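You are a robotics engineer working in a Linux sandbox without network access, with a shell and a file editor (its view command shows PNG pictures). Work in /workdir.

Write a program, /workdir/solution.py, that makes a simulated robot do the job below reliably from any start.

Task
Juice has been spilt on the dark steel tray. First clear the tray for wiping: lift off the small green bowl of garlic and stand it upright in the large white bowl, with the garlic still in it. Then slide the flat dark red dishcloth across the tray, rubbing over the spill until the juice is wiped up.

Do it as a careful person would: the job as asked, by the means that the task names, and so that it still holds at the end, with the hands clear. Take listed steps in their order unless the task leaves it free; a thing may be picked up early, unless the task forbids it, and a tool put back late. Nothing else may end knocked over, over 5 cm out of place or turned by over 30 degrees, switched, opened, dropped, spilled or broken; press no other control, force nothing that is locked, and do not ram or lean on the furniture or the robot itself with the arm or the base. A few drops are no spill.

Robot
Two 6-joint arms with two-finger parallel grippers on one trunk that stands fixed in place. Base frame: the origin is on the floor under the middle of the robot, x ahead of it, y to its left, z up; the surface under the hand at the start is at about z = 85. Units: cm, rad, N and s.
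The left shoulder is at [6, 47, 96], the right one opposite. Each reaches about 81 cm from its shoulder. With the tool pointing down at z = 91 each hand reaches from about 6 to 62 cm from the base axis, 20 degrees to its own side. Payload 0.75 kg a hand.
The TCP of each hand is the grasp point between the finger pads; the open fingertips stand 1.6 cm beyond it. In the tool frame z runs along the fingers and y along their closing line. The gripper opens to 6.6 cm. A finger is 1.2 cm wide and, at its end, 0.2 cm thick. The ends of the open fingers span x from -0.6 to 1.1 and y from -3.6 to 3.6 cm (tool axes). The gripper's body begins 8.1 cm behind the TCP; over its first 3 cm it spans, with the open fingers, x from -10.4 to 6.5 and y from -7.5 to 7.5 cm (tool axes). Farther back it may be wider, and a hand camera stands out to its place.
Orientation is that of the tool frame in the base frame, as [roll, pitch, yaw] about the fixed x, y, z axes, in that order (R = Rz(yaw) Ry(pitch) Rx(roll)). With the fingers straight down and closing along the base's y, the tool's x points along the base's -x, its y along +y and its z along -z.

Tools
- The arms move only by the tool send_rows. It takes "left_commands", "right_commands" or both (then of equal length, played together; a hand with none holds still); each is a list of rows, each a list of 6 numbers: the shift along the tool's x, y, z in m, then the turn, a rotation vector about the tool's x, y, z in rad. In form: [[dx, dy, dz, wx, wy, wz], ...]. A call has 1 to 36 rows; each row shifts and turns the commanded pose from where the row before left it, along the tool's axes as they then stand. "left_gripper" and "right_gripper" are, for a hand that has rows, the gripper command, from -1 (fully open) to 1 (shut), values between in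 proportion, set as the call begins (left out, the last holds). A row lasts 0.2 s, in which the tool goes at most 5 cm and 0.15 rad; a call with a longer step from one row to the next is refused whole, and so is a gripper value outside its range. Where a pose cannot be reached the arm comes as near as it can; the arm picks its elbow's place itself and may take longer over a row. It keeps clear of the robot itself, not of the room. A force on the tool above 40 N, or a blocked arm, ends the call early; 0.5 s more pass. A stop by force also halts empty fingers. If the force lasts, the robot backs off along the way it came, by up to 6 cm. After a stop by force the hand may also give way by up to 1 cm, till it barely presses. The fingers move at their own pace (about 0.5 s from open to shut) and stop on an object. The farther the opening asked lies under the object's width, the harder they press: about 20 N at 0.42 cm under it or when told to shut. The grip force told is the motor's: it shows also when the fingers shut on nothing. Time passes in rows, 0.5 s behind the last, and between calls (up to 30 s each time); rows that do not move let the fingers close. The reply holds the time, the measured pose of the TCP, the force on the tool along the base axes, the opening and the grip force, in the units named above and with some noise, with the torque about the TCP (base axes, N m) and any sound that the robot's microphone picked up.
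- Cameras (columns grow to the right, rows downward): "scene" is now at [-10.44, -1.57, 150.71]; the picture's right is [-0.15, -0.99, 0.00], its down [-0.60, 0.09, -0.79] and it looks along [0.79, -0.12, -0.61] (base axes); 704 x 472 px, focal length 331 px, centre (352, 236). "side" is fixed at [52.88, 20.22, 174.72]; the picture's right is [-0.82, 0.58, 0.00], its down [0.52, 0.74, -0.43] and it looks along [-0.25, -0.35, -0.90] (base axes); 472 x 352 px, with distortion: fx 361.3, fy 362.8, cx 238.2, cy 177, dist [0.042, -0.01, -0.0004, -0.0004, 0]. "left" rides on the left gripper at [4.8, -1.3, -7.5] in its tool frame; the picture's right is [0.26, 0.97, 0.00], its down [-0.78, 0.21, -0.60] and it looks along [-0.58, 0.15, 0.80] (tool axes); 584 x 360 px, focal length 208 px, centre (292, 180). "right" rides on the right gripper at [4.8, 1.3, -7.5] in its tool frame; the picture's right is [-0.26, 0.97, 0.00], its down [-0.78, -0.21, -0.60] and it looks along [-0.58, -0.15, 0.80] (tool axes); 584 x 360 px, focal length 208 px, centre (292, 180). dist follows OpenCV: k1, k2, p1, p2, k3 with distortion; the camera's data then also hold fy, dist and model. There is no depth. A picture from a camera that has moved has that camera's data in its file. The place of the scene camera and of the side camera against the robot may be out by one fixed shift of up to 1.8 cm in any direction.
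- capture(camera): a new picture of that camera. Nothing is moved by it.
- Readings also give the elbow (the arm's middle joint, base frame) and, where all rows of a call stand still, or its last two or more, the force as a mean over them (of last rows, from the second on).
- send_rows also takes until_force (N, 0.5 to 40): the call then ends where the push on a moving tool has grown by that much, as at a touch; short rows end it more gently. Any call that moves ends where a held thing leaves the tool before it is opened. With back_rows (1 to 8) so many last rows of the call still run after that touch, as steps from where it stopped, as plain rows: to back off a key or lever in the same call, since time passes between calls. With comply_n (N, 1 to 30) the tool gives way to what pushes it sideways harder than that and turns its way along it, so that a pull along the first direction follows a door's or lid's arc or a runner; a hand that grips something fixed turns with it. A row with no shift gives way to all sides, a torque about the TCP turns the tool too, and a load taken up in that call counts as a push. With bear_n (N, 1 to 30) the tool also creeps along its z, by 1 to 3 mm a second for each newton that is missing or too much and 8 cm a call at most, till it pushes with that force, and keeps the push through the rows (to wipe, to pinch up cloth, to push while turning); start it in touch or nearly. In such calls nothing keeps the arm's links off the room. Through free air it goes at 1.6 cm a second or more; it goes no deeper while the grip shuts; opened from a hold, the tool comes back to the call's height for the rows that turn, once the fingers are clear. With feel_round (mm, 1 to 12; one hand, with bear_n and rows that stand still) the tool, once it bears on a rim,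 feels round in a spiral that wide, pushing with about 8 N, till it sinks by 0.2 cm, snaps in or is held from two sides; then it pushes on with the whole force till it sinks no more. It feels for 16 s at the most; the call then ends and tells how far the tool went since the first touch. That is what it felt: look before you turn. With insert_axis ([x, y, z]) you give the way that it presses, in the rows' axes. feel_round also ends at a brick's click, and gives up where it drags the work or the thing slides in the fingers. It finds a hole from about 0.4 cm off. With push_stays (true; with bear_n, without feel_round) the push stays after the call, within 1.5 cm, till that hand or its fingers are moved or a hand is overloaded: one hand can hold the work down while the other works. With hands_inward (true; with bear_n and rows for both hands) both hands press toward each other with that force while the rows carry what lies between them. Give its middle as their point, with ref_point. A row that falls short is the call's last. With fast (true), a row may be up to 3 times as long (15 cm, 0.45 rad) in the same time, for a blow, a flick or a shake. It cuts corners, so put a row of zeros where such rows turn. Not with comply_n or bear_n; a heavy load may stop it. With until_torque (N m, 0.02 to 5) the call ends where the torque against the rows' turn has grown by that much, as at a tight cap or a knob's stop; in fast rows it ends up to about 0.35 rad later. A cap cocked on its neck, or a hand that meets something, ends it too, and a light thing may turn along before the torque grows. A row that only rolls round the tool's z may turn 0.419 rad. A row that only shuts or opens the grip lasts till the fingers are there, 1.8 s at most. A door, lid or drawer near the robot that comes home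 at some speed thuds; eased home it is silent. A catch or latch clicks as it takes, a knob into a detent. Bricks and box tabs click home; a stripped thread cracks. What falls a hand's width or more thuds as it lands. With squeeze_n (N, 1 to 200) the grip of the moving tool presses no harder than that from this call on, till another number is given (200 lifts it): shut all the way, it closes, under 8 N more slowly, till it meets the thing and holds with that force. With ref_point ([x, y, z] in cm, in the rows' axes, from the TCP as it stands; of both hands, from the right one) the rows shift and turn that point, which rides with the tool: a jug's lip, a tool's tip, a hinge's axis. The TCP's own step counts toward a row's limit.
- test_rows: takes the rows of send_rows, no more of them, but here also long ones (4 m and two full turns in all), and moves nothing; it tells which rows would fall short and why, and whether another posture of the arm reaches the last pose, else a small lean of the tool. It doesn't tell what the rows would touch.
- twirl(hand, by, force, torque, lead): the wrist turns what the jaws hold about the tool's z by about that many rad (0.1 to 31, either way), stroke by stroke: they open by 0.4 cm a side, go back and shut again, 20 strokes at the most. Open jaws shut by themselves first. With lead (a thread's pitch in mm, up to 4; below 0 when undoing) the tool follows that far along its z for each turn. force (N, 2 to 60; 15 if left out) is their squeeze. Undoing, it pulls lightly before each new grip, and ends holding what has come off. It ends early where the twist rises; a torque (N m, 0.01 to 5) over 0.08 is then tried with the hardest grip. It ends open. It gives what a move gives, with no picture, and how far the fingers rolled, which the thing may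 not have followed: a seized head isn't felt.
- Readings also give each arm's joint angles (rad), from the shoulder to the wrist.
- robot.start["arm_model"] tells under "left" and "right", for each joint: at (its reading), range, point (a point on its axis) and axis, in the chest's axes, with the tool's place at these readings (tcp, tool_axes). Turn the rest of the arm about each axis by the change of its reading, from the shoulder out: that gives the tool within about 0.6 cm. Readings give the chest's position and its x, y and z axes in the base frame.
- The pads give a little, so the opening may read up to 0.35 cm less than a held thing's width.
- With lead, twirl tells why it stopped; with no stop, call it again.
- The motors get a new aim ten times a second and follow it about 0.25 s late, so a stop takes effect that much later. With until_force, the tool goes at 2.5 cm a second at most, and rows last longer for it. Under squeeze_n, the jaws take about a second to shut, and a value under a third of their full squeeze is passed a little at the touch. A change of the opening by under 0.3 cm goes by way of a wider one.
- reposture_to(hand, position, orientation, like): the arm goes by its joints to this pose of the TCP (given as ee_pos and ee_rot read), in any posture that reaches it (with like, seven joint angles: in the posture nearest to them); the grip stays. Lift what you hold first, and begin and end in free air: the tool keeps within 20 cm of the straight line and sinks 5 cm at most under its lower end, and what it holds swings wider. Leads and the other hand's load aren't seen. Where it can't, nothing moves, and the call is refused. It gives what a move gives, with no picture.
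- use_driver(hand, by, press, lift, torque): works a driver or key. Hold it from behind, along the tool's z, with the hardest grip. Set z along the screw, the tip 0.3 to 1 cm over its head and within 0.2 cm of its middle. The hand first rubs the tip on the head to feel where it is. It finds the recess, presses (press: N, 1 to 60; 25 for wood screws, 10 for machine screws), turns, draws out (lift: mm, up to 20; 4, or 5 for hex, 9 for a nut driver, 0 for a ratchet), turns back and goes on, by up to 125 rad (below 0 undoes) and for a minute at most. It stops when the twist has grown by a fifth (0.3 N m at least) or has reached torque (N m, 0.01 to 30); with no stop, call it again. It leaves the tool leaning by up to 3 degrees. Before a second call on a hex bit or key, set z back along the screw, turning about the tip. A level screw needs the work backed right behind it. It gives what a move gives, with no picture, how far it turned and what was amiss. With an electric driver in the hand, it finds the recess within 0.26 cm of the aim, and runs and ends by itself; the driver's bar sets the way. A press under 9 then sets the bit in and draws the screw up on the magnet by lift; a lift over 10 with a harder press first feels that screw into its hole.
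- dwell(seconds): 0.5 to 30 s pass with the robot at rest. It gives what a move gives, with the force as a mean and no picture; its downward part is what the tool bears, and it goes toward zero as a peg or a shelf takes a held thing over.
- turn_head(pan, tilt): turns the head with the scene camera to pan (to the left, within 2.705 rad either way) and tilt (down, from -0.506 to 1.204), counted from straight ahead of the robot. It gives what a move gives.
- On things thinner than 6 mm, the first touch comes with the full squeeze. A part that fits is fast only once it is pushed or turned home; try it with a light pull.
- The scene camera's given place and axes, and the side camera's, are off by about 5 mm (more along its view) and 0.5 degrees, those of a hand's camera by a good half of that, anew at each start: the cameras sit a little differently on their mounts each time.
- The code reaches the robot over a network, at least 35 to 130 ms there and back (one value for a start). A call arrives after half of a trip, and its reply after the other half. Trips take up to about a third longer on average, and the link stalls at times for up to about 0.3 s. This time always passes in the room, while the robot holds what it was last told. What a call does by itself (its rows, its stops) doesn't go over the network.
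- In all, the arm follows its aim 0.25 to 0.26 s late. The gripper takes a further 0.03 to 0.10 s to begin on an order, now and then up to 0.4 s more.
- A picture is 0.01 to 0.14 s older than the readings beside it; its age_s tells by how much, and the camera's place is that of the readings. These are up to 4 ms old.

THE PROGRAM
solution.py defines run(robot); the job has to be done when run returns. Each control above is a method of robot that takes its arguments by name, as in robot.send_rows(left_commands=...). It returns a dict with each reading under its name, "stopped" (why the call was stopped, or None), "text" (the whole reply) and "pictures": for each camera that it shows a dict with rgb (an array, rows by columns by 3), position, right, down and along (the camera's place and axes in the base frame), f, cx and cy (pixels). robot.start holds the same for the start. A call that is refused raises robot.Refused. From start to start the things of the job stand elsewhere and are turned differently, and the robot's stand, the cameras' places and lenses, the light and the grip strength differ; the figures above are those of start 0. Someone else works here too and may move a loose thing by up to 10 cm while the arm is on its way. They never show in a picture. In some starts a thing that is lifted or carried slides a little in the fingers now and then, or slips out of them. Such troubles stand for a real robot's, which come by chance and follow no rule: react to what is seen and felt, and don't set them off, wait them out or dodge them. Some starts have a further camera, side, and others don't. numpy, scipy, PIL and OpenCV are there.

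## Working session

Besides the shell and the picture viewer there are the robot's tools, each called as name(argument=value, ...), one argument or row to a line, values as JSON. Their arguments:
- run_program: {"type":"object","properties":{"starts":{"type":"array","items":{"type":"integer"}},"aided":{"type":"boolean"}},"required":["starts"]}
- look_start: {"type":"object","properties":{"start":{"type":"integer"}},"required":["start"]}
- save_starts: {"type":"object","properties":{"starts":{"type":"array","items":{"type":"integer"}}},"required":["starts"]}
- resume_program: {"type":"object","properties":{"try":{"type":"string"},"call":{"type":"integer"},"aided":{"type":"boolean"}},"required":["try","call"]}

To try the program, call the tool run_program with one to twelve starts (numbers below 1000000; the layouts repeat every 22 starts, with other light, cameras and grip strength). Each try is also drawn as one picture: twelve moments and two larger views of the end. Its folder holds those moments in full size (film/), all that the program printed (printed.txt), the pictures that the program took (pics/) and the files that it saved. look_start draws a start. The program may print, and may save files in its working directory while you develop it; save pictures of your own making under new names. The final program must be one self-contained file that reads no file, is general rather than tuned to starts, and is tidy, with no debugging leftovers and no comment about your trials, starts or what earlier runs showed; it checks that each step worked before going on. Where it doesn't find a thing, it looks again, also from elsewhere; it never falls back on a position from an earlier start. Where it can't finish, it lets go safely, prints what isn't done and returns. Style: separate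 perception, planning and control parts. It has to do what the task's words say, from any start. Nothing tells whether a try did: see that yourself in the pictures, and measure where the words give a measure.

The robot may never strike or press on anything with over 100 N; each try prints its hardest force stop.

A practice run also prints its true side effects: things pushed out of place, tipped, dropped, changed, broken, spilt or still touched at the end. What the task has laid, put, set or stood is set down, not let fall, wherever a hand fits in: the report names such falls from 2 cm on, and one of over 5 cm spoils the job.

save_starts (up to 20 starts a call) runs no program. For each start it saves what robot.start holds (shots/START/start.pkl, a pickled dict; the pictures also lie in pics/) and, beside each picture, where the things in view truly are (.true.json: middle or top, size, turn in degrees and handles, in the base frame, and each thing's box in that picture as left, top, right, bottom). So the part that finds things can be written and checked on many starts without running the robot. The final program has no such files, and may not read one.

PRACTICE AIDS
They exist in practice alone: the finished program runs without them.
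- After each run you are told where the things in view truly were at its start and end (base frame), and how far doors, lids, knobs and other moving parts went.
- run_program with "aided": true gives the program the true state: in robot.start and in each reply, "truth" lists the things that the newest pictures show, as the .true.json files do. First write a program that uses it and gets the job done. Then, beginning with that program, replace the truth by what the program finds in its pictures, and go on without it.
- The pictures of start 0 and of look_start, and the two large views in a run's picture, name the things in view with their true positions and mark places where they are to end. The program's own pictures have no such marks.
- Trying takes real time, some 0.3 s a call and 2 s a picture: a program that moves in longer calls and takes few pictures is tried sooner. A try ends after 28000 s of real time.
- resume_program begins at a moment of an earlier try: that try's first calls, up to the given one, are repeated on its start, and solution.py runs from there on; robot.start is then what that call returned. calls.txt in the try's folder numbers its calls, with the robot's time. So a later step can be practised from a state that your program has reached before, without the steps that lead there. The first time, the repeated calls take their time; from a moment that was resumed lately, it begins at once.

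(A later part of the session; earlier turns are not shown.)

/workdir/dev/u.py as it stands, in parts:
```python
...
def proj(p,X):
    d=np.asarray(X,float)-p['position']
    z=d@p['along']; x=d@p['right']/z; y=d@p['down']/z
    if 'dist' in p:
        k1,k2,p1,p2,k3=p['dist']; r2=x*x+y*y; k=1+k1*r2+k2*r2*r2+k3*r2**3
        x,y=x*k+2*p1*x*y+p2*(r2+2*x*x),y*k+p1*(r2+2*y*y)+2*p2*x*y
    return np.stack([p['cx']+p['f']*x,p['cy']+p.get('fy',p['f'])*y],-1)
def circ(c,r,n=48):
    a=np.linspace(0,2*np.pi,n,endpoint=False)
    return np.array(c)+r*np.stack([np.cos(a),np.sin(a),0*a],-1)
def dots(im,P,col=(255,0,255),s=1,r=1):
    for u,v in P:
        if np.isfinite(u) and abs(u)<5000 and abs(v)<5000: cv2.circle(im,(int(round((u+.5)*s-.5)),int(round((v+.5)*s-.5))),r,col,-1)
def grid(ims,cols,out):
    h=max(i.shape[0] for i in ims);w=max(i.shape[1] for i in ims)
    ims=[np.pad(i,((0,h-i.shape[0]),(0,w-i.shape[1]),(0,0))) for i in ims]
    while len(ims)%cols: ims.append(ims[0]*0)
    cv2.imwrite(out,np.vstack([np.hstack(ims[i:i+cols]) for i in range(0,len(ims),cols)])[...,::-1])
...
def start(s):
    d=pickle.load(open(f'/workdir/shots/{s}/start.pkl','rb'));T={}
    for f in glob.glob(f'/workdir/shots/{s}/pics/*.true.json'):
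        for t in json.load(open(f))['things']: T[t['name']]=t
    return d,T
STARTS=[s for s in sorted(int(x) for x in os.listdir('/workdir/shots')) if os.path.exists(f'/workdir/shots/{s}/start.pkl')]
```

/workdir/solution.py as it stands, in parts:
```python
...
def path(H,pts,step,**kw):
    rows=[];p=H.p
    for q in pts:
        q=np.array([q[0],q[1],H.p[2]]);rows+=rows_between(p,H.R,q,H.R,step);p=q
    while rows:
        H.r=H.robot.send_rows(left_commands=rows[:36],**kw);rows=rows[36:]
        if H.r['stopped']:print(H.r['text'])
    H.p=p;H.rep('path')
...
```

View /workdir/viz/a.png

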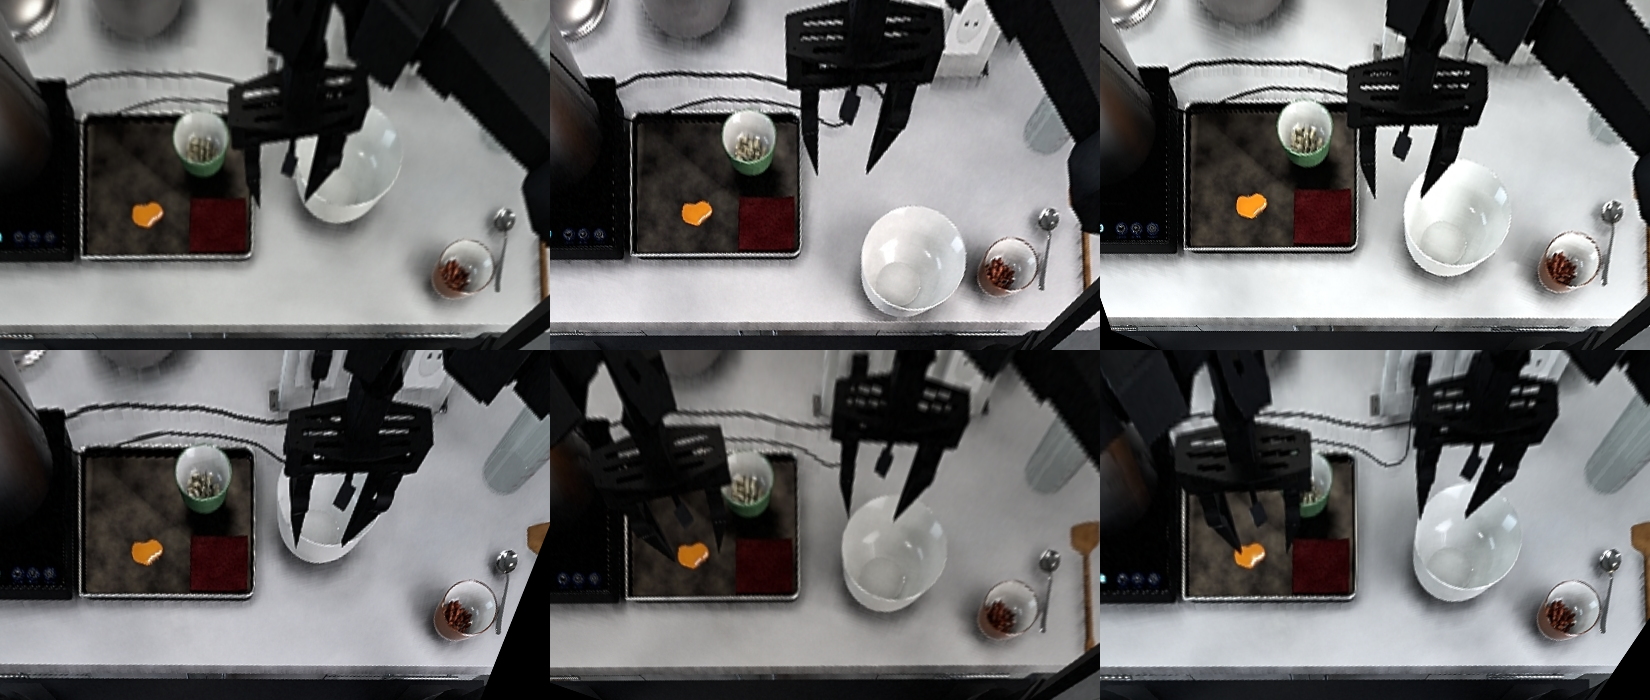

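```bash
cd /workdir; cat > dev/a_perception.py <<'E'
"""Clear the garlic bowl off the tray into the white bowl, then wipe up the juice.

Lengths are in cm and angles in rad, in the robot's base frame unless noted.
"""
from dataclasses import dataclass

import cv2
import numpy as np
from scipy.optimize import least_squares
from scipy.spatial.transform import Rotation

UP = np.array([0.0, 0.0, 1.0])

# Measures of the counter and of the things on it.
COUNTER_Z = 85.0
WORK_AREA = (14.0, 80.0, -62.0, 48.0)       # x from, x to, y from, y to
TRAY_HALF = np.array([16.25, 19.25])
TRAY_FLOOR_Z = COUNTER_Z + 0.4
TRAY_RIM_Z = COUNTER_Z + 1.6
CLOTH_SIDE = 12.5
CLOTH_TOP_Z = TRAY_FLOOR_Z + 0.9
GREEN_RADIUS = 5.45                         # inner edge of the rim
GREEN_HEIGHT = 5.3
WHITE_RADIUS = 10.3
WHITE_RIM_Z = COUNTER_Z + 8.6
WHITE_FLOOR_Z = COUNTER_Z + 0.7


def unit(vector):
    return vector / np.linalg.norm(vector)


def at_height(point, z):
    return np.array([point[0], point[1], z], float)


def angle_between(a, b):
    return float(np.arccos(np.clip(unit(a) @ unit(b), -1.0, 1.0)))


def turn_2d(angle):
    return np.array([[np.cos(angle), -np.sin(angle)], [np.sin(angle), np.cos(angle)]])


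# --------------------------------------------------------------------------
# Perception
# --------------------------------------------------------------------------

@dataclass
class Rim:
    """A bowl's rim: a circle in space."""
    centre: np.ndarray
    normal: np.ndarray
    support: float = 0.0        # share of the circle that the picture confirms

    def spokes(self, count):
        """Unit vectors all round, in the rim's plane."""
        first = unit(np.cross(self.normal, np.eye(3)[np.argmin(np.abs(self.normal))]))
        angles = np.linspace(0.0, 2 * np.pi, count, endpoint=False)[:, None]
        return np.cos(angles) * first + np.sin(angles) * np.cross(self.normal, first)

    @property
    def tilt(self):
        return angle_between(self.normal, UP)


@dataclass
class Rectangle:
    centre: np.ndarray
    half: np.ndarray
    yaw: float

    def to_local(self, points):
        return (np.asarray(points)[..., :2] - self.centre) @ turn_2d(self.yaw)

    def to_base(self, points):
        return np.asarray(points) @ turn_2d(self.yaw).T + self.centre

    def contains(self, points, margin=0.0):
        return np.all(np.abs(self.to_local(points)) <= self.half - margin, axis=-1)


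class View:
    """A picture with its camera, scaled so that the counter is neutral and near 1."""

    def __init__(self, picture, shift=(0.0, 0.0, 0.0)):
        self.origin = np.asarray(picture["position"], float) + shift
        self.axes = np.column_stack([picture[key] for key in ("right", "down", "along")])
        self.focal = float(picture["f"])
        self.middle = np.array([picture["cx"], picture["cy"]], float) - 0.5
        rgb = np.asarray(picture["rgb"], np.float32)
        low, high = rgb.min(axis=2), rgb.max(axis=2)
        pale = (low >= np.percentile(low, 85)) & (low > 0.6 * high)
        white = np.median(rgb[pale], axis=0) if pale.sum() > 100 else np.full(3, 200.0)
        self.rgb = (rgb / np.maximum(white, 60.0)).astype(np.float32)

    def project(self, points):
        local = (points - self.origin) @ self.axes
        return self.middle + self.focal * local[..., :2] / np.maximum(local[..., 2:], 1e-2)

    def colours(self, points):
        """The colour seen toward each of a grid of points; black outside the picture."""
        pixels = np.clip(self.project(points), -9.0, 9999.0).astype(np.float32)
        return cv2.remap(self.rgb, pixels[..., 0], pixels[..., 1], cv2.INTER_LINEAR)

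    def from_above(self, z, area, step):
        """The picture laid on a level plane: each cell's place and colour."""
        xs, ys = np.arange(area[0], area[1], step), np.arange(area[2], area[3], step)
        places = np.stack(np.meshgrid(xs, ys, [z], indexing="ij"), axis=-1)[:, :, 0]
        return places, self.colours(places)


def area_around(point, reach):
    return point[0] - reach, point[0] + reach, point[1] - reach, point[1] + reach


def greenness(rgb):
    red, green, blue = np.moveaxis(rgb, -1, 0)
    return (green - np.maximum(red, blue)) / (green + 0.15)


def blobs(mask, least):
    """The connected parts of a mask with at least so many cells, largest first."""
    count, labels, stats, _ = cv2.connectedComponentsWithStats(mask.astype(np.uint8))
    order = sorted(range(1, count), key=lambda i: -stats[i, cv2.CC_STAT_AREA])
    return [labels == i for i in order if stats[i, cv2.CC_STAT_AREA] >= least]


def green_edge_rays(view, rim, spokes=120):
    """Sight lines to where the bowl's white inside first turns green, going outward."""
    radii = np.arange(1.0, 1.9 * GREEN_RADIUS, 0.04)
    points = rim.centre + rim.spokes(spokes)[:, None] * radii[:, None]
    colours = view.colours(points)
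    green, light = greenness(colours), colours[..., 1]
    rays = []
    for spoke in range(spokes):
        hits = np.flatnonzero(green[spoke] > 0.07)
        if len(hits) == 0 or hits[0] < 15 or light[spoke, hits[0] - 15:hits[0]].max() < 0.25:
            continue
        first = hits[0]
        half = 0.5 * green[spoke, first:first + 10].max()
        edge = first - 5 + np.argmax(green[spoke, first - 5:first + 10] >= half)
        rays.append(unit(points[spoke, edge] - view.origin))
    return np.array(rays).reshape(-1, 3), spokes


def fit_green_rim(view, guess, height_doubt, tilt_doubt):
    """Fit the green bowl's rim near a guess, held to its height and tilt by their doubts."""
    across, along = guess.spokes(4)[:2]

    def rim_of(x):
        return Rim(guess.centre + x[0] * across + x[1] * along + x[2] * guess.normal,
                   unit(guess.normal + x[3] * across + x[4] * along))

    def misses(x, rays):
        rim = rim_of(x)
        depth = (rim.centre - view.origin) @ rim.normal / (rays @ rim.normal)
        return np.linalg.norm(view.origin + depth[:, None] * rays - rim.centre, axis=1) - GREEN_RADIUS

    def cost(x, rays, scale):
        miss = misses(x, rays) / scale
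        robust = np.sign(miss) * np.sqrt(np.log1p(miss ** 2))
        return np.concatenate([robust, [x[2] / height_doubt], x[3:] / tilt_doubt])

    x = np.zeros(5)
    for scale in (1.5, 0.6, 0.3, 0.25):
        rays, spokes = green_edge_rays(view, rim_of(x))
        if len(rays) < 0.2 * spokes:
            return None
        x = least_squares(cost, x, args=(rays, scale), max_nfev=40).x
    rim = rim_of(x)
    rim.support = np.sum(np.abs(misses(x, rays)) < 0.35) / spokes
    return rim if rim.support >= 0.25 else None


def find_green_bowl(view, rim_z=TRAY_FLOOR_Z + GREEN_HEIGHT, area=WORK_AREA):
    """Search a distant view for the upright green bowl."""
    step = 0.25
    places, colours = view.from_above(rim_z, area, step)
    found = []
    for blob in blobs(greenness(colours) > 0.1, 3.0 / step ** 2)[:6]:
        patch = places[blob].mean(axis=0)
        away = unit(at_height(patch - view.origin, 0.0))
        for offset in (5.5, 2.5):
            rim = fit_green_rim(view, Rim(patch + offset * away, UP), 0.01, 0.001)
            if rim is not None:
                inside = view.colours(rim.centre + 0.7 * GREEN_RADIUS * rim.spokes(24)[None])
                if np.median(inside.min(axis=-1)) > 0.3:
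                    found.append(rim)
    return max(found, key=lambda rim: rim.support, default=None)


def find_white_bowl(view, area=WORK_AREA, radii=(WHITE_RADIUS,), least=0.2):
    """Search for a pale circle of edges of the white bowl's size at its rim's height."""
    step = 0.2
    places, colours = view.from_above(WHITE_RIM_Z, area, step)
    grey = cv2.GaussianBlur(colours.mean(axis=2), (0, 0), 0.8)
    pale = (colours.min(axis=2) > 0.4) & (greenness(colours) < 0.06)
    usable = cv2.erode(pale.astype(np.float32), np.ones((3, 3)))
    slope = (cv2.Sobel(grey, cv2.CV_32F, 0, 1) + 1j * cv2.Sobel(grey, cv2.CV_32F, 1, 0)) / 8
    edges = usable * slope ** 2 / (np.abs(slope) ** 2 + 0.008 ** 2)

    span = np.arange(-60, 61) * step
    offsets = span[:, None] + 1j * span[None, :] + 1e-9
    disc = (np.abs(offsets) < 0.9 * WHITE_RADIUS).astype(np.float32)
    pale_share = correlate(pale, disc / disc.sum())
    best = None
    for radius in radii:
        ring = np.exp(-0.5 * ((np.abs(offsets) - radius) / 0.25) ** 2)
        ring = ring / ring.sum() * (offsets / np.abs(offsets)) ** 2
        score = correlate(edges.real, ring.real) + correlate(edges.imag, ring.imag)
        score[pale_share < 0.25] = 0.0
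        peak = np.unravel_index(np.argmax(score), score.shape)
        if best is None or score[peak] > best.support:
            best = Rim(places[peak], UP, float(score[peak]))
    return best if best.support >= least else None


def correlate(image, kernel):
    return cv2.filter2D(image.astype(np.float32), -1, kernel.astype(np.float32),
                        borderType=cv2.BORDER_CONSTANT)


def find_tray(view):
    """Match a dark rectangle of the tray's size, with pale counter round it."""
    step = 0.4
    places, colours = view.from_above(TRAY_RIM_Z, WORK_AREA, step)
    dark = np.where(colours.min(axis=2) < 0.45, 1.0, -1.0)
    tinted = (colours.mean(axis=2) > 0.06) & (dark > 0)
    span = np.arange(-72, 73) * step
    offsets = np.stack(np.meshgrid(span, span, indexing="ij"), axis=-1)

    def match(yaw):
        depth = np.min(TRAY_HALF - np.abs(offsets @ turn_2d(yaw)), axis=-1)
        inner, outer, floor = (depth > 0.6) & (depth < 3.0), (depth < 0.6) & (depth > -1.8), depth > 3.0
        score = correlate(dark, inner / inner.sum() - outer / outer.sum()) / 2
        score += 0.1 * correlate(tinted, floor / floor.sum())
        peak = np.unravel_index(np.argmax(score), score.shape)
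        return score[peak], yaw, peak

    coarse = max(match(yaw) for yaw in np.radians(np.arange(-90, 90, 5)))
    score, yaw, peak = max(match(coarse[1] + turn) for turn in np.radians(np.arange(-3, 4)))
    return Rectangle(places[peak][:2], TRAY_HALF, yaw) if score > 0.55 else None


def cloth_mask(colours):
    red, green, blue = np.moveaxis(colours, -1, 0)
    return (red > 0.07) & (red > 2.2 * np.maximum(green, blue) + 0.01)


def find_cloth(view, area=WORK_AREA):
    """The rectangle round the largest dark red patch, if that is a good part of the cloth."""
    step = 0.2
    places, colours = view.from_above(CLOTH_TOP_Z, area, step)
    mask = cloth_mask(cv2.GaussianBlur(colours, (0, 0), 1.0)).astype(np.uint8)
    patches = blobs(cv2.morphologyEx(mask, cv2.MORPH_OPEN, np.ones((5, 5))), 0.4 * (CLOTH_SIDE / step) ** 2)
    if not patches:
        return None
    centre, size, degrees = cv2.minAreaRect(places[patches[0]][:, :2].astype(np.float32))
    if degrees > 45:
        size, degrees = size[::-1], degrees - 90
    return Rectangle(np.array(centre), np.array(size) / 2, np.radians(degrees))


def find_juice(view, tray):
    """Places (x, y), one per cell of JUICE_CELL, where the tray's floor shows juice."""
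    places, colours = view.from_above(TRAY_FLOOR_Z, area_around(tray.centre, 26.0), JUICE_CELL)
    colours = cv2.GaussianBlur(colours, (0, 0), 1.0)
    red, green, blue = np.moveaxis(colours, -1, 0)
    near_cloth = cv2.dilate(cloth_mask(colours).astype(np.uint8), np.ones((7, 7))) > 0
    orange = (red - 1.45 * blue > 0.07) & (green > 1.1 * blue)
    patches = blobs(orange & ~near_cloth & tray.contains(places, 1.0), 4)
    return np.concatenate([places[patch][:, :2] for patch in patches] + [np.empty((0, 2))])
E
sed -i 's/^WHITE_FLOOR_Z = COUNTER_Z + 0.7/&\nJUICE_CELL = 0.25/' dev/a_perception.py
cat > dev/t1.py <<'E'
import sys,time;sys.path.insert(0,'/workdir/dev')
from u import *
from a_perception import *
np.set_printoptions(precision=1,suppress=True,sign=' ')
for s in STARTS:
    d,T=start(s);v=View(d['pictures']['scene']);t0=time.time()
    g=find_green_bowl(v);w=find_white_bowl(v,least=0);c=find_cloth(v);tr=find_tray(v)
    C=np.array(T['dark red dishcloth']['centre'][:2])
    j=find_juice(v,tr) if tr else []
    print(s,'G',g and (g.centre[:2]-T['green bowl']['centre'][:2],round(float(g.support),2)),'W',w and (w.centre[:2]-T['large white bowl']['centre'][:2],round(w.support,2)),
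      'C',c and (c.centre-C,c.half*2),'T',tr and (tr.centre-C-[8.8,11.3],round(np.degrees(tr.yaw))),'J',len(j) and (j.mean(0)-C,round(len(j)/16)),round(time.time()-t0,1))
E
python3 dev/t1.py | sed 's/array//g; s/[()]//g; s/, */ /g'
```

```text
0 G [ 1.1 -0.4] 0.58 W [ 1.  -0.9] 0.52 C [ 0.9 -0.6] [ 12.4 12.8] T [ 0.7 -1.1] 0 J [  4.2 15.8] 41 0.4
1 G [-0.4 0.2] 0.62 W [-6.3 2.2] 0.44 C [-0.5 -0. ] [ 12.4 12.8] T [-0.5 -0.3] 0 J [  2.7 16.3] 45 0.3
2 G [-0.1 0.6] 0.69 W [-0.  0.7] 0.75 C [-0.1 0.5] [ 12.4 12.6] T [-0.1 0.1] 0 J [  3.2 16.7] 39 0.3
3 G None W [-5.3 2.7] 0.45 C [ 1.4 -0.9] [ 12.6 12.6] T None J 0 0.3
4 G [ 1.4 0.4] 0.66 W [ 1.9 -0.3] 0.44 C [ 1.2 0.1] [ 12.6 12.6] T [ 1.1 -0.3] 0 J [  4.5 16.5] 41 0.4
5 G [-1.6 1.2] 0.8 W [-0.9 1.2] 0.54 C [-1.5 0.9] [ 12.4 12.6] T [-1.7 0.9] 1 J [  1.6 17.1] 37 0.4
6 G [ 0.6 1. ] 0.53 W [ 0.3 0.7] 0.6 C [ 0.4 0.7] [ 12.6 12.6] T None J 0 0.4
7 G [ 1.5 -0.6] 0.73 W [-3.5 1.1] 0.49 C [ 1.2 -0.8] [ 12.6 12.8] T None J 0 0.4
8 G [ 1.4 -0. ] 0.68 W [-5.8 2.5] 0.42 C [ 1.1 -0.2] [ 12.8 12.8] T [ 0.9 -0.7] 0 J [  4.5 16.3] 42 0.4
9 G [ 0.9 1.1] 0.56 W [ 0.7 1.3] 0.59 C [ 0.9 1. ] [ 12.6 12.9] T [ 1.1 0.9] 0 J [  4.3 17.3] 43 0.4
10 G [ 2.8 -0.5] 0.63 W [-4.7 0.7] 0.39 C [ 2.1 -0.8] [ 12.8 12.9] T [ 3.5 -1.1] 0 J [  5.7 15.8] 43 0.4
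11 G [ 1.8 1. ] 0.3 W [-6.5 2.8] 0.38 C [ 1.5 1.1] [ 12.8 13. ] T None J 0 0.4
12 G [-0.4 -0.2] 0.69 W [-0.1 -0.1] 0.51 C [-0.2 -0.4] [ 12.2 12.4] T [-0.1 -0.7] 0 J [  3.1 15.8] 37 0.4
13 G [ 1.9 0.2] 0.53 W [ 1.8 -0.4] 0.48 C [ 1.6 -0.1] [ 12.6 12.6] T None J 0 0.4
14 G [ 1.3 1.3] 0.46 W [ 1.3 0.9] 0.62 C [ 1.3 1. ] [ 12.4 12.8] T [ 1.1 0.9] 0 J [  4.5 17.5] 45 0.4
15 G [-0.4 -0.9] 0.42 W [-0.8 -1.2] 0.54 C [-0.6 -0.8] [ 12.6 12.8] T [-0.5 -1.5] 0 J [  2.8 15.5] 43 0.4
16 G [ 1.9 -0.3] 0.53 W [-5.7 2.2] 0.39 C [ 1.8 -0.4] [ 12.5 12.8] T [ 1.7 -0.7] 0 J [  5.2 15.9] 42 0.4
17 G [-1.1 -0.5] 0.67 W [ 27.8 39. ] 0.43 C [-1.  -0.7] [ 12.2 12.6] T [-0.9 -1.1] 0 J [  2.3 15.5] 39 0.4
18 G [-0.2 -0.5] 0.41 W [ 0.1 -0.2] 0.76 C [ 0.1 -0.7] [ 12.2 12.4] T None J 0 0.4
19 G None W [ 1.3 -1.5] 0.49 C [ 1.2 -1.2] [ 12.6 12.6] T [ 1.1 -1.5] 0 J [  4.3 15. ] 34 0.4
20 G [-0.3 1.3] 0.81 W [-0.6 1. ] 0.52 C [-0.4 1.1] [ 12.6 12.6] T None J 0 0.4
21 G [ 0.2 -0.6] 0.76 W [ 0.2 -0.4] 0.54 C [ 0.3 -0.7] [ 12.4 12.6] T [ 0.3 -0.9] 0 J [  3.6 15.5] 37 0.4
22 G [-0.1 -1. ] 0.87 W [-0.4 -0.9] 0.56 C [-0.1 -1.1] [ 12.2 12.6] T [-0.1 -1.5] 0 J [  3.3 15.1] 38 0.4
23 G [ 1.  0.2] 0.61 W [-4.7 1.8] 0.42 C [ 0.8 -0.1] [ 12.6 13. ] T None J 0 0.4
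24 G [ 2.3 -0.4] 0.48 W [ 2.4 -1.5] 0.56 C [ 2.1 -0.6] [ 12.8 12.8] T None J 0 0.4
26 G [ 0.2 1.1] 0.67 W [-6.5 5.3] 0.43 C [-0.2 0.9] [ 12.8 12.8] T [-0.1 0.5] 0 J [  3.3 17.5] 39 0.3
27 G [ 0.2 1.5] 0.36 W [-5.9 4.2] 0.39 C [-0.2 1.3] [ 12.6 12.6] T None J 0 0.4
28 G None W [-6.9 3.1] 0.49 C [-0.9 0.1] [ 12.4 12.6] T [-0.9 -0.3] 0 J [  2.3 16.6] 40 0.4
29 G [ 0.2 -0.4] 0.59 W [ 0.1 -0.3] 0.59 C [ 0.2 -0.4] [ 12.2 12.8] T [ 0.3 -0.7] 0 J [  3.5 15.7] 44 0.3
30 G [-1. -0.] 0.57 W [-6.6 2.7] 0.45 C [-1.1 -0.3] [ 12.4 12.6] T [-1.1 -0.7] 0 J [  1.9 16.2] 32 0.4
31 G [-0.  0.2] 0.62 W [ 33.3 43.1] 0.39 C [-0.1 0.1] [ 12.4 12.6] T [-0.1 -0.3] 0 J [  3.3 16.3] 40 0.3
32 G [ 1.7 -0.6] 0.62 W [-6.5 0.1] 0.39 C [ 1.3 -0.7] [ 12.8 13. ] T None J 0 0.4
33 G [ 0.3 1.2] 0.72 W [-6.9 3.2] 0.38 C [ 0.1 1. ] [ 12.4 13.2] T None J 0 0.4
34 G [ 0.6 0.9] 0.78 W [ 0.7 0.5] 0.45 C [ 0.4 0.7] [ 12.6 12.6] T [ 0.3 0.5] 0 J [  3.8 17.1] 40 0.4
35 G [ 2.2 -0.2] 0.43 W [-3.  0.8] 0.46 C [ 1.7 -0.4] [ 12.8 12.8] T [ 1.5 -1.1] 0 J [  5.1 16.2] 45 0.4
36 G [ 2.5 1. ] 0.8 W [ 1.7 0.5] 0.5 C [ 2.  0.7] [ 12.9 12.8] T None J 0 0.4
37 G [ 0.2 0.5] 0.4 W [ 0.4 0.4] 0.58 C [ 0.1 0.3] [ 12.4 12.6] T [-0.1 -1.1] 0 J [  3.3 16.5] 46 0.4
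38 G [ 0.3 -0.3] 0.33 W [-6.9 2.4] 0.43 C [ 0.2 -0.3] [ 12.5 12.7] T [ 0.1 -0.7] 0 J [  3.4 16. ] 36 0.4
39 G [ 1.4 -1.1] 0.56 W [ 1.6 -1.6] 0.4 C [ 1.3 -1.3] [ 12.4 12.6] T [ 1.5 -1.5] 0 J [  4.6 14.9] 39 0.4
```

```bash
cd /workdir; cat > dev/t2.py <<'E'
import sys,time;sys.path.insert(0,'/workdir/dev')
from u import *
from a_perception import *
ims=[]
prof=[(8.6,10.35),(6.5,9.9),(4.5,9.1),(2.5,7.6),(1.0,5.8),(0,4.3)]
for s in (18,14,22):
    d,T=start(s);p=d['pictures']['scene'];v=View(p);w=find_white_bowl(v)
    u0,v0=proj(p,w.centre).astype(int);S=4
    im=cv2.resize(p['rgb'][v0-50:v0+60,u0-70:u0+70],None,fx=S,fy=S,interpolation=cv2.INTER_CUBIC)
    im=np.clip((im.astype(float)-110)*2,0,255).astype(np.uint8)
    for h,r in prof: dots(im,v.project(circ([*w.centre[:2],85+h],r,40))-[u0-70,v0-50],s=S,col=(255,0,0) if h>8 else (0,0,255))
    ims.append(im)
for s in (7,23,36):
    d,T=start(s);v=View(d['pictures']['scene'])
    pl,c=v.from_above(86.6,WORK_AREA,0.4);m=c.min(2)
    ims.append(cv2.resize((np.clip(c,0,1)*200*np.where(m[...,None]<0.45,[1,0.3,0.3],1)).astype(np.uint8)[::-1,::-1],None,fx=2,fy=2))
grid(ims,3,'viz/a.png')
E
python3 dev/t2.py
```

```text
(no output)
```

View /workdir/viz/a.png

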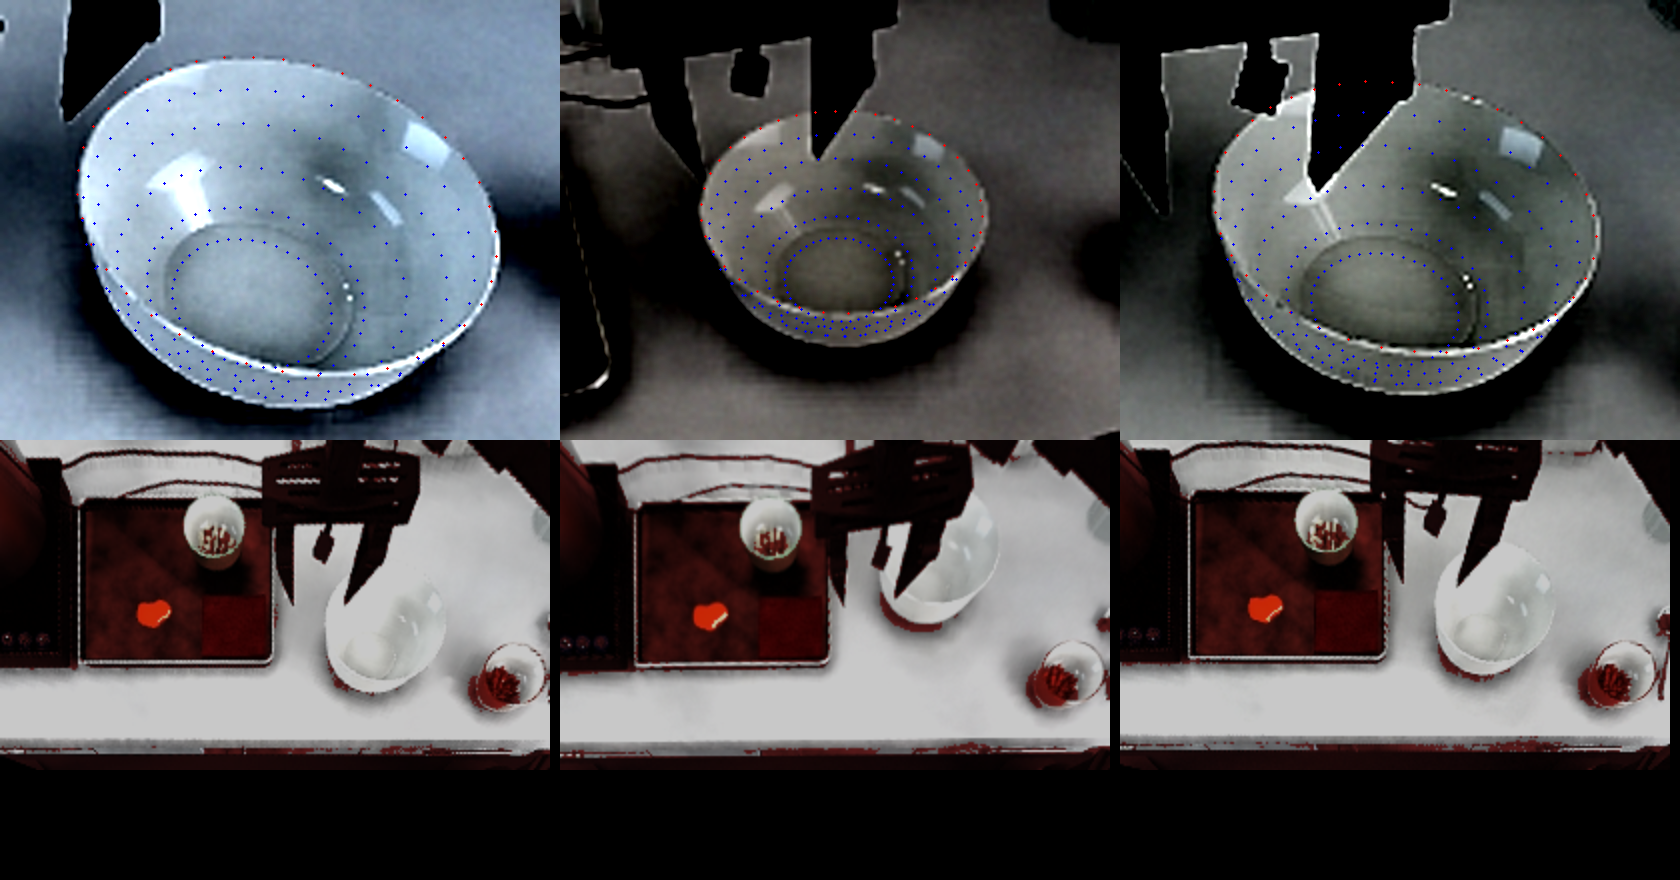

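```bash
cd /workdir; python3 - <<'E'
import re
s=open('dev/a_perception.py').read()
a=s.index('def find_white_bowl');b=s.index('def correlate')
s=s[:a]+'''def find_white_bowl(view, area=WORK_AREA, height_errors=(0.0,), least=0.2):
    """Search the area for pale edges that follow the white bowl's rim and outline."""
    step, border = 0.2, 18.0
    wide = np.add(area, (-border, border, -border, border))
    places, colours = view.from_above(WHITE_RIM_Z, wide, step)
    pale = ((colours.min(axis=2) > 0.27) & (greenness(colours) < 0.06)).astype(np.float32)
    grey = cv2.GaussianBlur(colours.mean(axis=2), (0, 0), 0.8)
    slope = (cv2.Sobel(grey, cv2.CV_32F, 0, 1) + 1j * cv2.Sobel(grey, cv2.CV_32F, 1, 0)) / 8
    edges = cv2.erode(pale, np.ones((5, 5))) * slope ** 2 / (np.abs(slope) ** 2 + 0.008 ** 2)
    edges = cv2.GaussianBlur(edges.real, (0, 0), 1.2) + 1j * cv2.GaussianBlur(edges.imag, (0, 0), 1.2)
    paleness = cv2.blur(pale, (60, 60))

    # Places in the plane are complex numbers here, and edge directions doubled angles.
    outward = np.exp(2j * np.pi * np.arange(60) / 60)
    camera = complex(*view.origin[:2])

    def look_up(image, points):
        rows = np.clip(np.rint((points.real - wide[0]) / step).astype(int), 0, image.shape[0] - 1)
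        columns = np.clip(np.rint((points.imag - wide[2]) / step).astype(int), 0, image.shape[1] - 1)
        return image[rows, columns]

    def best_in(box, spacing, error):
        centres = (np.arange(box[0], box[1], spacing)[:, None]
                   + 1j * np.arange(box[2], box[3], spacing)).reshape(-1, 1)
        centres = centres[look_up(paleness, centres[:, 0]) > 0.25]
        if len(centres) == 0:
            return 0.0, (0.0, 0.0, 0.0)
        rim = outline = None
        for height, radius in WHITE_PROFILE:
            scale = (view.origin[2] - WHITE_RIM_Z) / (view.origin[2] - COUNTER_Z - height - error)
            ring = camera + scale * (centres + radius * outward - camera)
            if rim is None:
                rim = outline = ring
            outline = np.where(((ring - outline) / outward).real > 0, ring, outline)
        agreement = (look_up(edges, rim) + look_up(edges, outline)) / outward ** 2
        scores = agreement.real.mean(axis=1) / 2
        centre = centres[np.argmax(scores), 0]
        return float(scores.max()), (centre.real, centre.imag, WHITE_RIM_Z + error)

    _, coarse = max(best_in(area, 0.5, error) for error in height_errors)
    score, centre = max(best_in(area_around(coarse, 0.8), 0.1, error) for error in height_errors)
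    return Rim(np.array(centre), UP, score) if score >= least else None


'''+s[b:]
s=s.replace('WHITE_RADIUS = 10.3\n','WHITE_RADIUS = 10.3\nWHITE_PROFILE = ((8.6, WHITE_RADIUS), (6.5, 9.95), (4.5, 9.2), (3.5, 8.6), (2.5, 7.8), (1.0, 5.9))\n')
a=s.index('def find_tray');b=s.index('def cloth_mask')
s=s[:a]+'''def find_tray(view):
    """Match a dark rectangle of the tray's size that has a bright edge and pale counter round it."""
    step = 0.3
    places, colours = view.from_above(TRAY_RIM_Z, WORK_AREA, step)
    light = np.clip(colours.min(axis=2) / 0.7, 0.0, 1.0)
    lines = cv2.morphologyEx(light, cv2.MORPH_TOPHAT, np.ones((7, 7)))
    span = np.arange(-95, 96) * step
    offsets = np.stack(np.meshgrid(span, span, indexing="ij"), axis=-1)

    def match(yaw):
        depth = np.min(TRAY_HALF - np.abs(offsets @ turn_2d(yaw)), axis=-1)
        inner, outer = (depth > 0.8) & (depth < 3.0), (depth < 0.5) & (depth > -1.8)
        edge = np.abs(depth - 0.2) < 0.35
        score = correlate(light, outer / outer.sum() - inner / inner.sum())
        score += correlate(lines, edge / edge.sum())
        peak = np.unravel_index(np.argmax(score), score.shape)
        return score[peak], yaw, peak

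    coarse = max(match(yaw) for yaw in np.radians(np.arange(-90, 90, 3)))
    score, yaw, peak = max(match(coarse[1] + turn) for turn in np.radians(np.arange(-2, 3)))
    find_tray.score = score
    return Rectangle(places[peak][:2], TRAY_HALF, yaw) if score > 0.3 else None


'''+s[b:]
open('dev/a_perception.py','w').write(s)
E
cat > dev/t1.py <<'E'
import sys,time;sys.path.insert(0,'/workdir/dev')
from u import *
from a_perception import *
np.set_printoptions(precision=1,suppress=True,sign=' ')
for s in STARTS:
    d,T=start(s);v=View(d['pictures']['scene']);t0=time.time()
    w=find_white_bowl(v,least=0);c=find_cloth(v);tr=find_tray(v)
    C=np.array(T['dark red dishcloth']['centre'][:2]);e=c.centre-C
    print(s,'W',w and (w.centre[:2]-T['large white bowl']['centre'][:2]-e,round(w.support,2)),'T',tr and (tr.centre-C-[8.8,11.3]-e,round(np.degrees(tr.yaw))),round(float(find_tray.score),2),round(time.time()-t0,1))
E
python3 dev/t1.py | sed 's/array//g; s/[()]//g; s/, */ /g' | paste - -
```

```text
0 W [-0.3 -0.2] 0.48 T [-0.2 0.5] 0 0.73 1.1	1 W [-5.8 1.7] 0.43 T [-0.3 0.2] 0 0.74 1.0
2 W [ 0.  0.1] 0.74 T [-0.1 -0. ] 0 0.94 1.1	3 W [-5.8 2.7] 0.34 T [-0.1 0.4] 0 0.58 0.9
4 W [-5.  1.9] 0.44 T [-0.2 0.4] 0 0.77 1.0	5 W [ 0.5 0.2] 0.47 T [-0.2 0.2] 1 0.91 0.9
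6 W [-0.1 -0.1] 0.54 T [-0.3 0.4] 0 0.61 1.0	7 W [-4.4 1.9] 0.48 T [-0.2 0.7] 0 0.73 1.0
8 W [-5.2 2.5] 0.38 T [-0.3 0.7] 0 0.62 1.0	9 W [-0.3 0.3] 0.57 T [ 0.1 0.1] 0 0.92 1.2
10 W [-6.2 1.4] 0.36 T [-0.2 1. ] 0 0.69 0.9	11 W [-4. 2.] 0.36 T [-0.4 0.9] 0 0.56 1.0
12 W [-0.1 0.4] 0.46 T [ 0.  0.3] 0 0.89 1.0	13 W [-4.1 1.3] 0.46 T [-0.3 0.6] 0 0.61 1.0
14 W [-0.2 -0.1] 0.6 T [-0.3 0.7] 0 0.71 1.0	15 W [-0.5 -0.4] 0.48 T [-0.2 0.4] 0 0.66 0.9
16 W [-5.6 1.7] 0.34 T [-0.1 0.3] 0 0.69 1.0	17 W [ 28.8 40. ] 0.43 T [-0.1 -0. ] 0 0.93 1.0
18 W [-0.1 0.5] 0.76 T [-0. -0.] 0 0.71 1.1	19 W [-4.6 2.5] 0.47 T [-0.2 0.5] 0 0.66 1.0
20 W [-0.2 -0.2] 0.46 T [-0.1 0.9] 0 0.6 1.0	21 W [-0.3 0.3] 0.53 T [-0.2 -0.1] 0 0.66 1.0
22 W [-0.2 0.1] 0.51 T [-0.1 0.1] 0 0.75 1.0	23 W [-5.3 1.5] 0.42 T [-0.1 0.6] 0 0.74 1.0
24 W [ 0.5 -1. ] 0.6 T [-0.5 0.8] 1 0.51 1.0	26 W [-4.4 3.3] 0.37 T [-0.3 0.8] 0 0.75 0.9
27 W [-5.  2.6] 0.38 T [ 0.  0.4] 0 0.54 0.9	28 W [-4.5 2.3] 0.48 T [-0.2 0.4] 0 0.72 1.0
29 W [-0.3 0.1] 0.59 T [-0.1 -0. ] 0 0.85 1.1	30 W [-5.2 2.9] 0.43 T [-0.2 0.2] 0 0.68 1.1
31 W [ 31.7 43.7] 0.39 T [-0.1 0.1] 0 0.86 1.0	32 W [-6.5 0.5] 0.38 T [-0.3 0.9] 0 0.52 0.9
33 W [-6.1 2. ] 0.32 T [-0.2 0.7] 0 0.75 1.0	34 W [-5.1 1.4] 0.44 T [ 0.  0.4] 0 0.79 1.0
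35 W [-4.8 0.9] 0.46 T [-0.4 0.9] 0 0.67 1.0	36 W [-0.2 -0.3] 0.45 T [-0.1 1. ] 0 0.63 0.9
37 W [ 0.1 0.2] 0.57 T [ 0.  -0.1] 0 0.79 1.0	38 W [-6.2 2.5] 0.4 T [-0.  0.2] 0 0.72 1.0
39 W [ 0.2 -0.2] 0.38 T [ 0. -0.] 0 0.79 1.0	
```

```bash
cd /workdir; cat > dev/t2.py <<'E'
import sys,time;sys.path.insert(0,'/workdir/dev')
from u import *
from a_perception import *
ims=[];i2=[];i3=[]
for s in (1,7,13,19,34,17):
    d,T=start(s);v=View(d['pictures']['scene']);w=T['large white bowl']['centre']
    pl,c=v.from_above(WHITE_RIM_Z,area_around(w,20),0.2)
    grey=cv2.GaussianBlur(c.mean(2),(0,0),0.8)
    sl=(cv2.Sobel(grey,cv2.CV_32F,0,1)+1j*cv2.Sobel(grey,cv2.CV_32F,1,0))/8
    e=np.abs(sl)**2/(np.abs(sl)**2+0.008**2)
    g=cv2.GaussianBlur(c.mean(2),(0,0),1.2)
    h=(cv2.Sobel(g,cv2.CV_32F,0,2)-cv2.Sobel(g,cv2.CV_32F,2,0)+2j*cv2.Sobel(g,cv2.CV_32F,1,1))/4
    e2=np.abs(h)**2/(np.abs(h)**2+0.005**2)
    f=lambda a:cv2.resize((np.clip(a,0,1)*255).astype(np.uint8)[::-1,::-1],None,fx=1.5,fy=1.5)
    ims.append(f(c*0.8));i2.append(f(np.dstack([e]*3)));i3.append(f(np.dstack([e2]*3)))
grid(ims+i2+i3,6,'viz/a.png')
E
python3 dev/t2.py
```

```text
(no output)
```

View /workdir/viz/a.png

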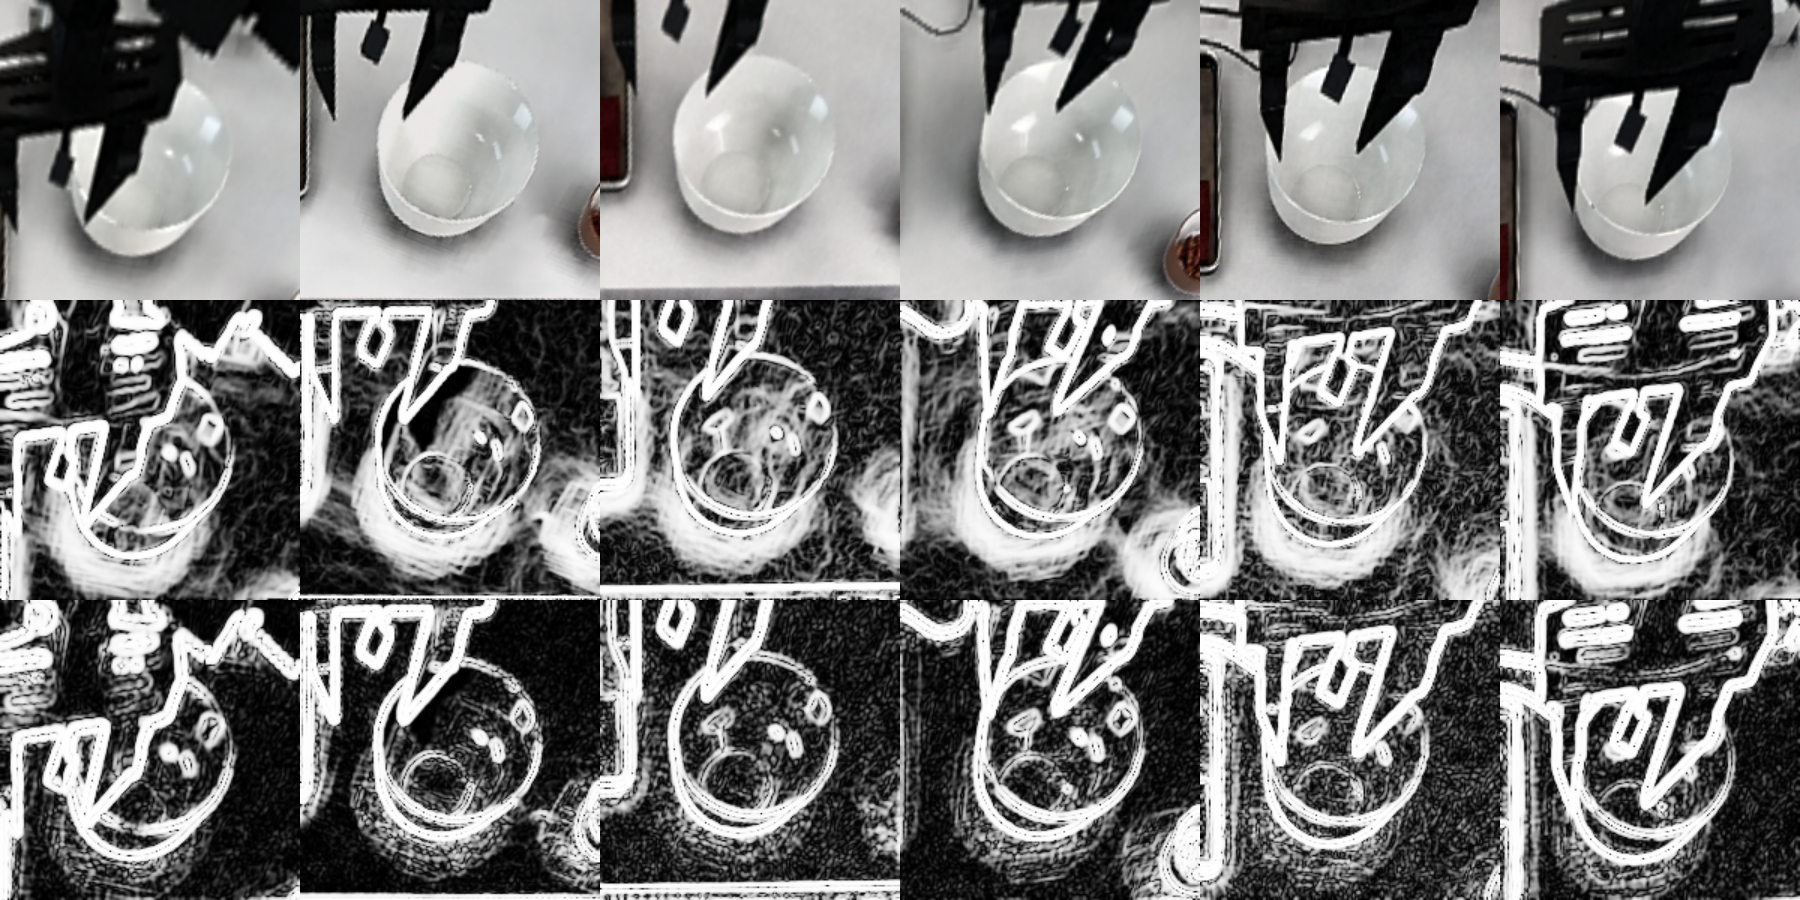

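```bash
cd /workdir; python3 - <<'E'
s=open('dev/a_perception.py').read()
old=s[s.index("    grey = cv2.GaussianBlur(colours.mean(axis=2), (0, 0), 0.8)"):s.index("    paleness = cv2.blur")]
new='''    grey = blur(colours.mean(axis=2), 0.8)
    slope = (cv2.Sobel(grey, cv2.CV_32F, 0, 1) + 1j * cv2.Sobel(grey, cv2.CV_32F, 1, 0)) / 8
    slope -= blur(slope, 2.0)                   # soft shadows are no edges
    edges = cv2.erode(pale, np.ones((5, 5))) * slope ** 2 / (np.abs(slope) ** 2 + 0.005 ** 2)
    edges = blur(edges, 1.2) - 0.5 * blur(edges, 6.0)
'''
s=s.replace(old,new)
s=s.replace('''def correlate(''','''def blur(image, sigma):
    if np.iscomplexobj(image):
        return blur(image.real, sigma) + 1j * blur(image.imag, sigma)
    return cv2.GaussianBlur(np.ascontiguousarray(image, np.float32), (0, 0), sigma)


def correlate(''')
s=s.replace("cv2.GaussianBlur(colours, (0, 0), 1.0)","blur(colours, 1.0)")
s=s.replace("WORK_AREA = (14.0, 80.0, -62.0, 48.0)       # x from, x to, y from, y to","WORK_AREA = (14.0, 80.0, -62.0, 48.0)       # x from, x to, y from, y to\nBOWL_AREA = (16.0, 70.0, -62.0, 20.0)       # where the right arm could set a bowl down")
s=s.replace("def find_white_bowl(view, area=WORK_AREA","def find_white_bowl(view, area=BOWL_AREA")
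open('dev/a_perception.py','w').write(s)
E
python3 dev/t1.py | sed 's/array//g; s/[()]//g; s/, */ /g; s/T.*//' | paste - - - -
```

```text
0 W [-0.2 -0.7] 0.39 	1 W [ 0.1 -0.6] 0.26 	2 W [ 0.  -0.1] 0.49 	3 W [-0.3 -0.8] 0.24 
4 W [ 0.4 -0.5] 0.33 	5 W [ 0.7 -0. ] 0.38 	6 W [ 0.  -0.3] 0.4 	7 W [-0.7 -0.7] 0.36 
8 W [-1.1 -0.4] 0.22 	9 W [-0.2 0.2] 0.39 	10 W [-0.6 -0.7] 0.21 	11 W [-0.8 -0.6] 0.22 
12 W [ 0.1 0. ] 0.34 	13 W [-0.2 -0.9] 0.39 	14 W [-0.2 -0.4] 0.41 	15 W [-0.3 -0.8] 0.39 
16 W [-0.9 -0.1] 0.18 	17 W [-0.3 -0.3] 0.3 	18 W [-0.  0.4] 0.51 	19 W [-0.2 -0.8] 0.43 
20 W [-0.2 -0.4] 0.38 	21 W [ 0.2 0.2] 0.33 	22 W [-0.2 0. ] 0.39 	23 W [ 0.5 -0.6] 0.26 
24 W [-0.3 -0.7] 0.49 	26 W [ 0.  -0.7] 0.25 	27 W [-0.6 -0.6] 0.24 	28 W [ 0.1 -0.3] 0.3 
29 W [-0.  -0.1] 0.4 	30 W [ 0.1 -0.5] 0.24 	31 W [ 0.  0.1] 0.23 	32 W [-0.6 -0.9] 0.25 
33 W [-25.9 -32.9] 0.17 	34 W [ 0.3 -0.2] 0.31 	35 W [-0.5 -0.7] 0.38 	36 W [-0.3 -0.4] 0.38 
37 W [ 0.4 0. ] 0.36 	38 W [-23.7 -17.2] 0.24 	39 W [-0.1 -0.4] 0.28 	
```

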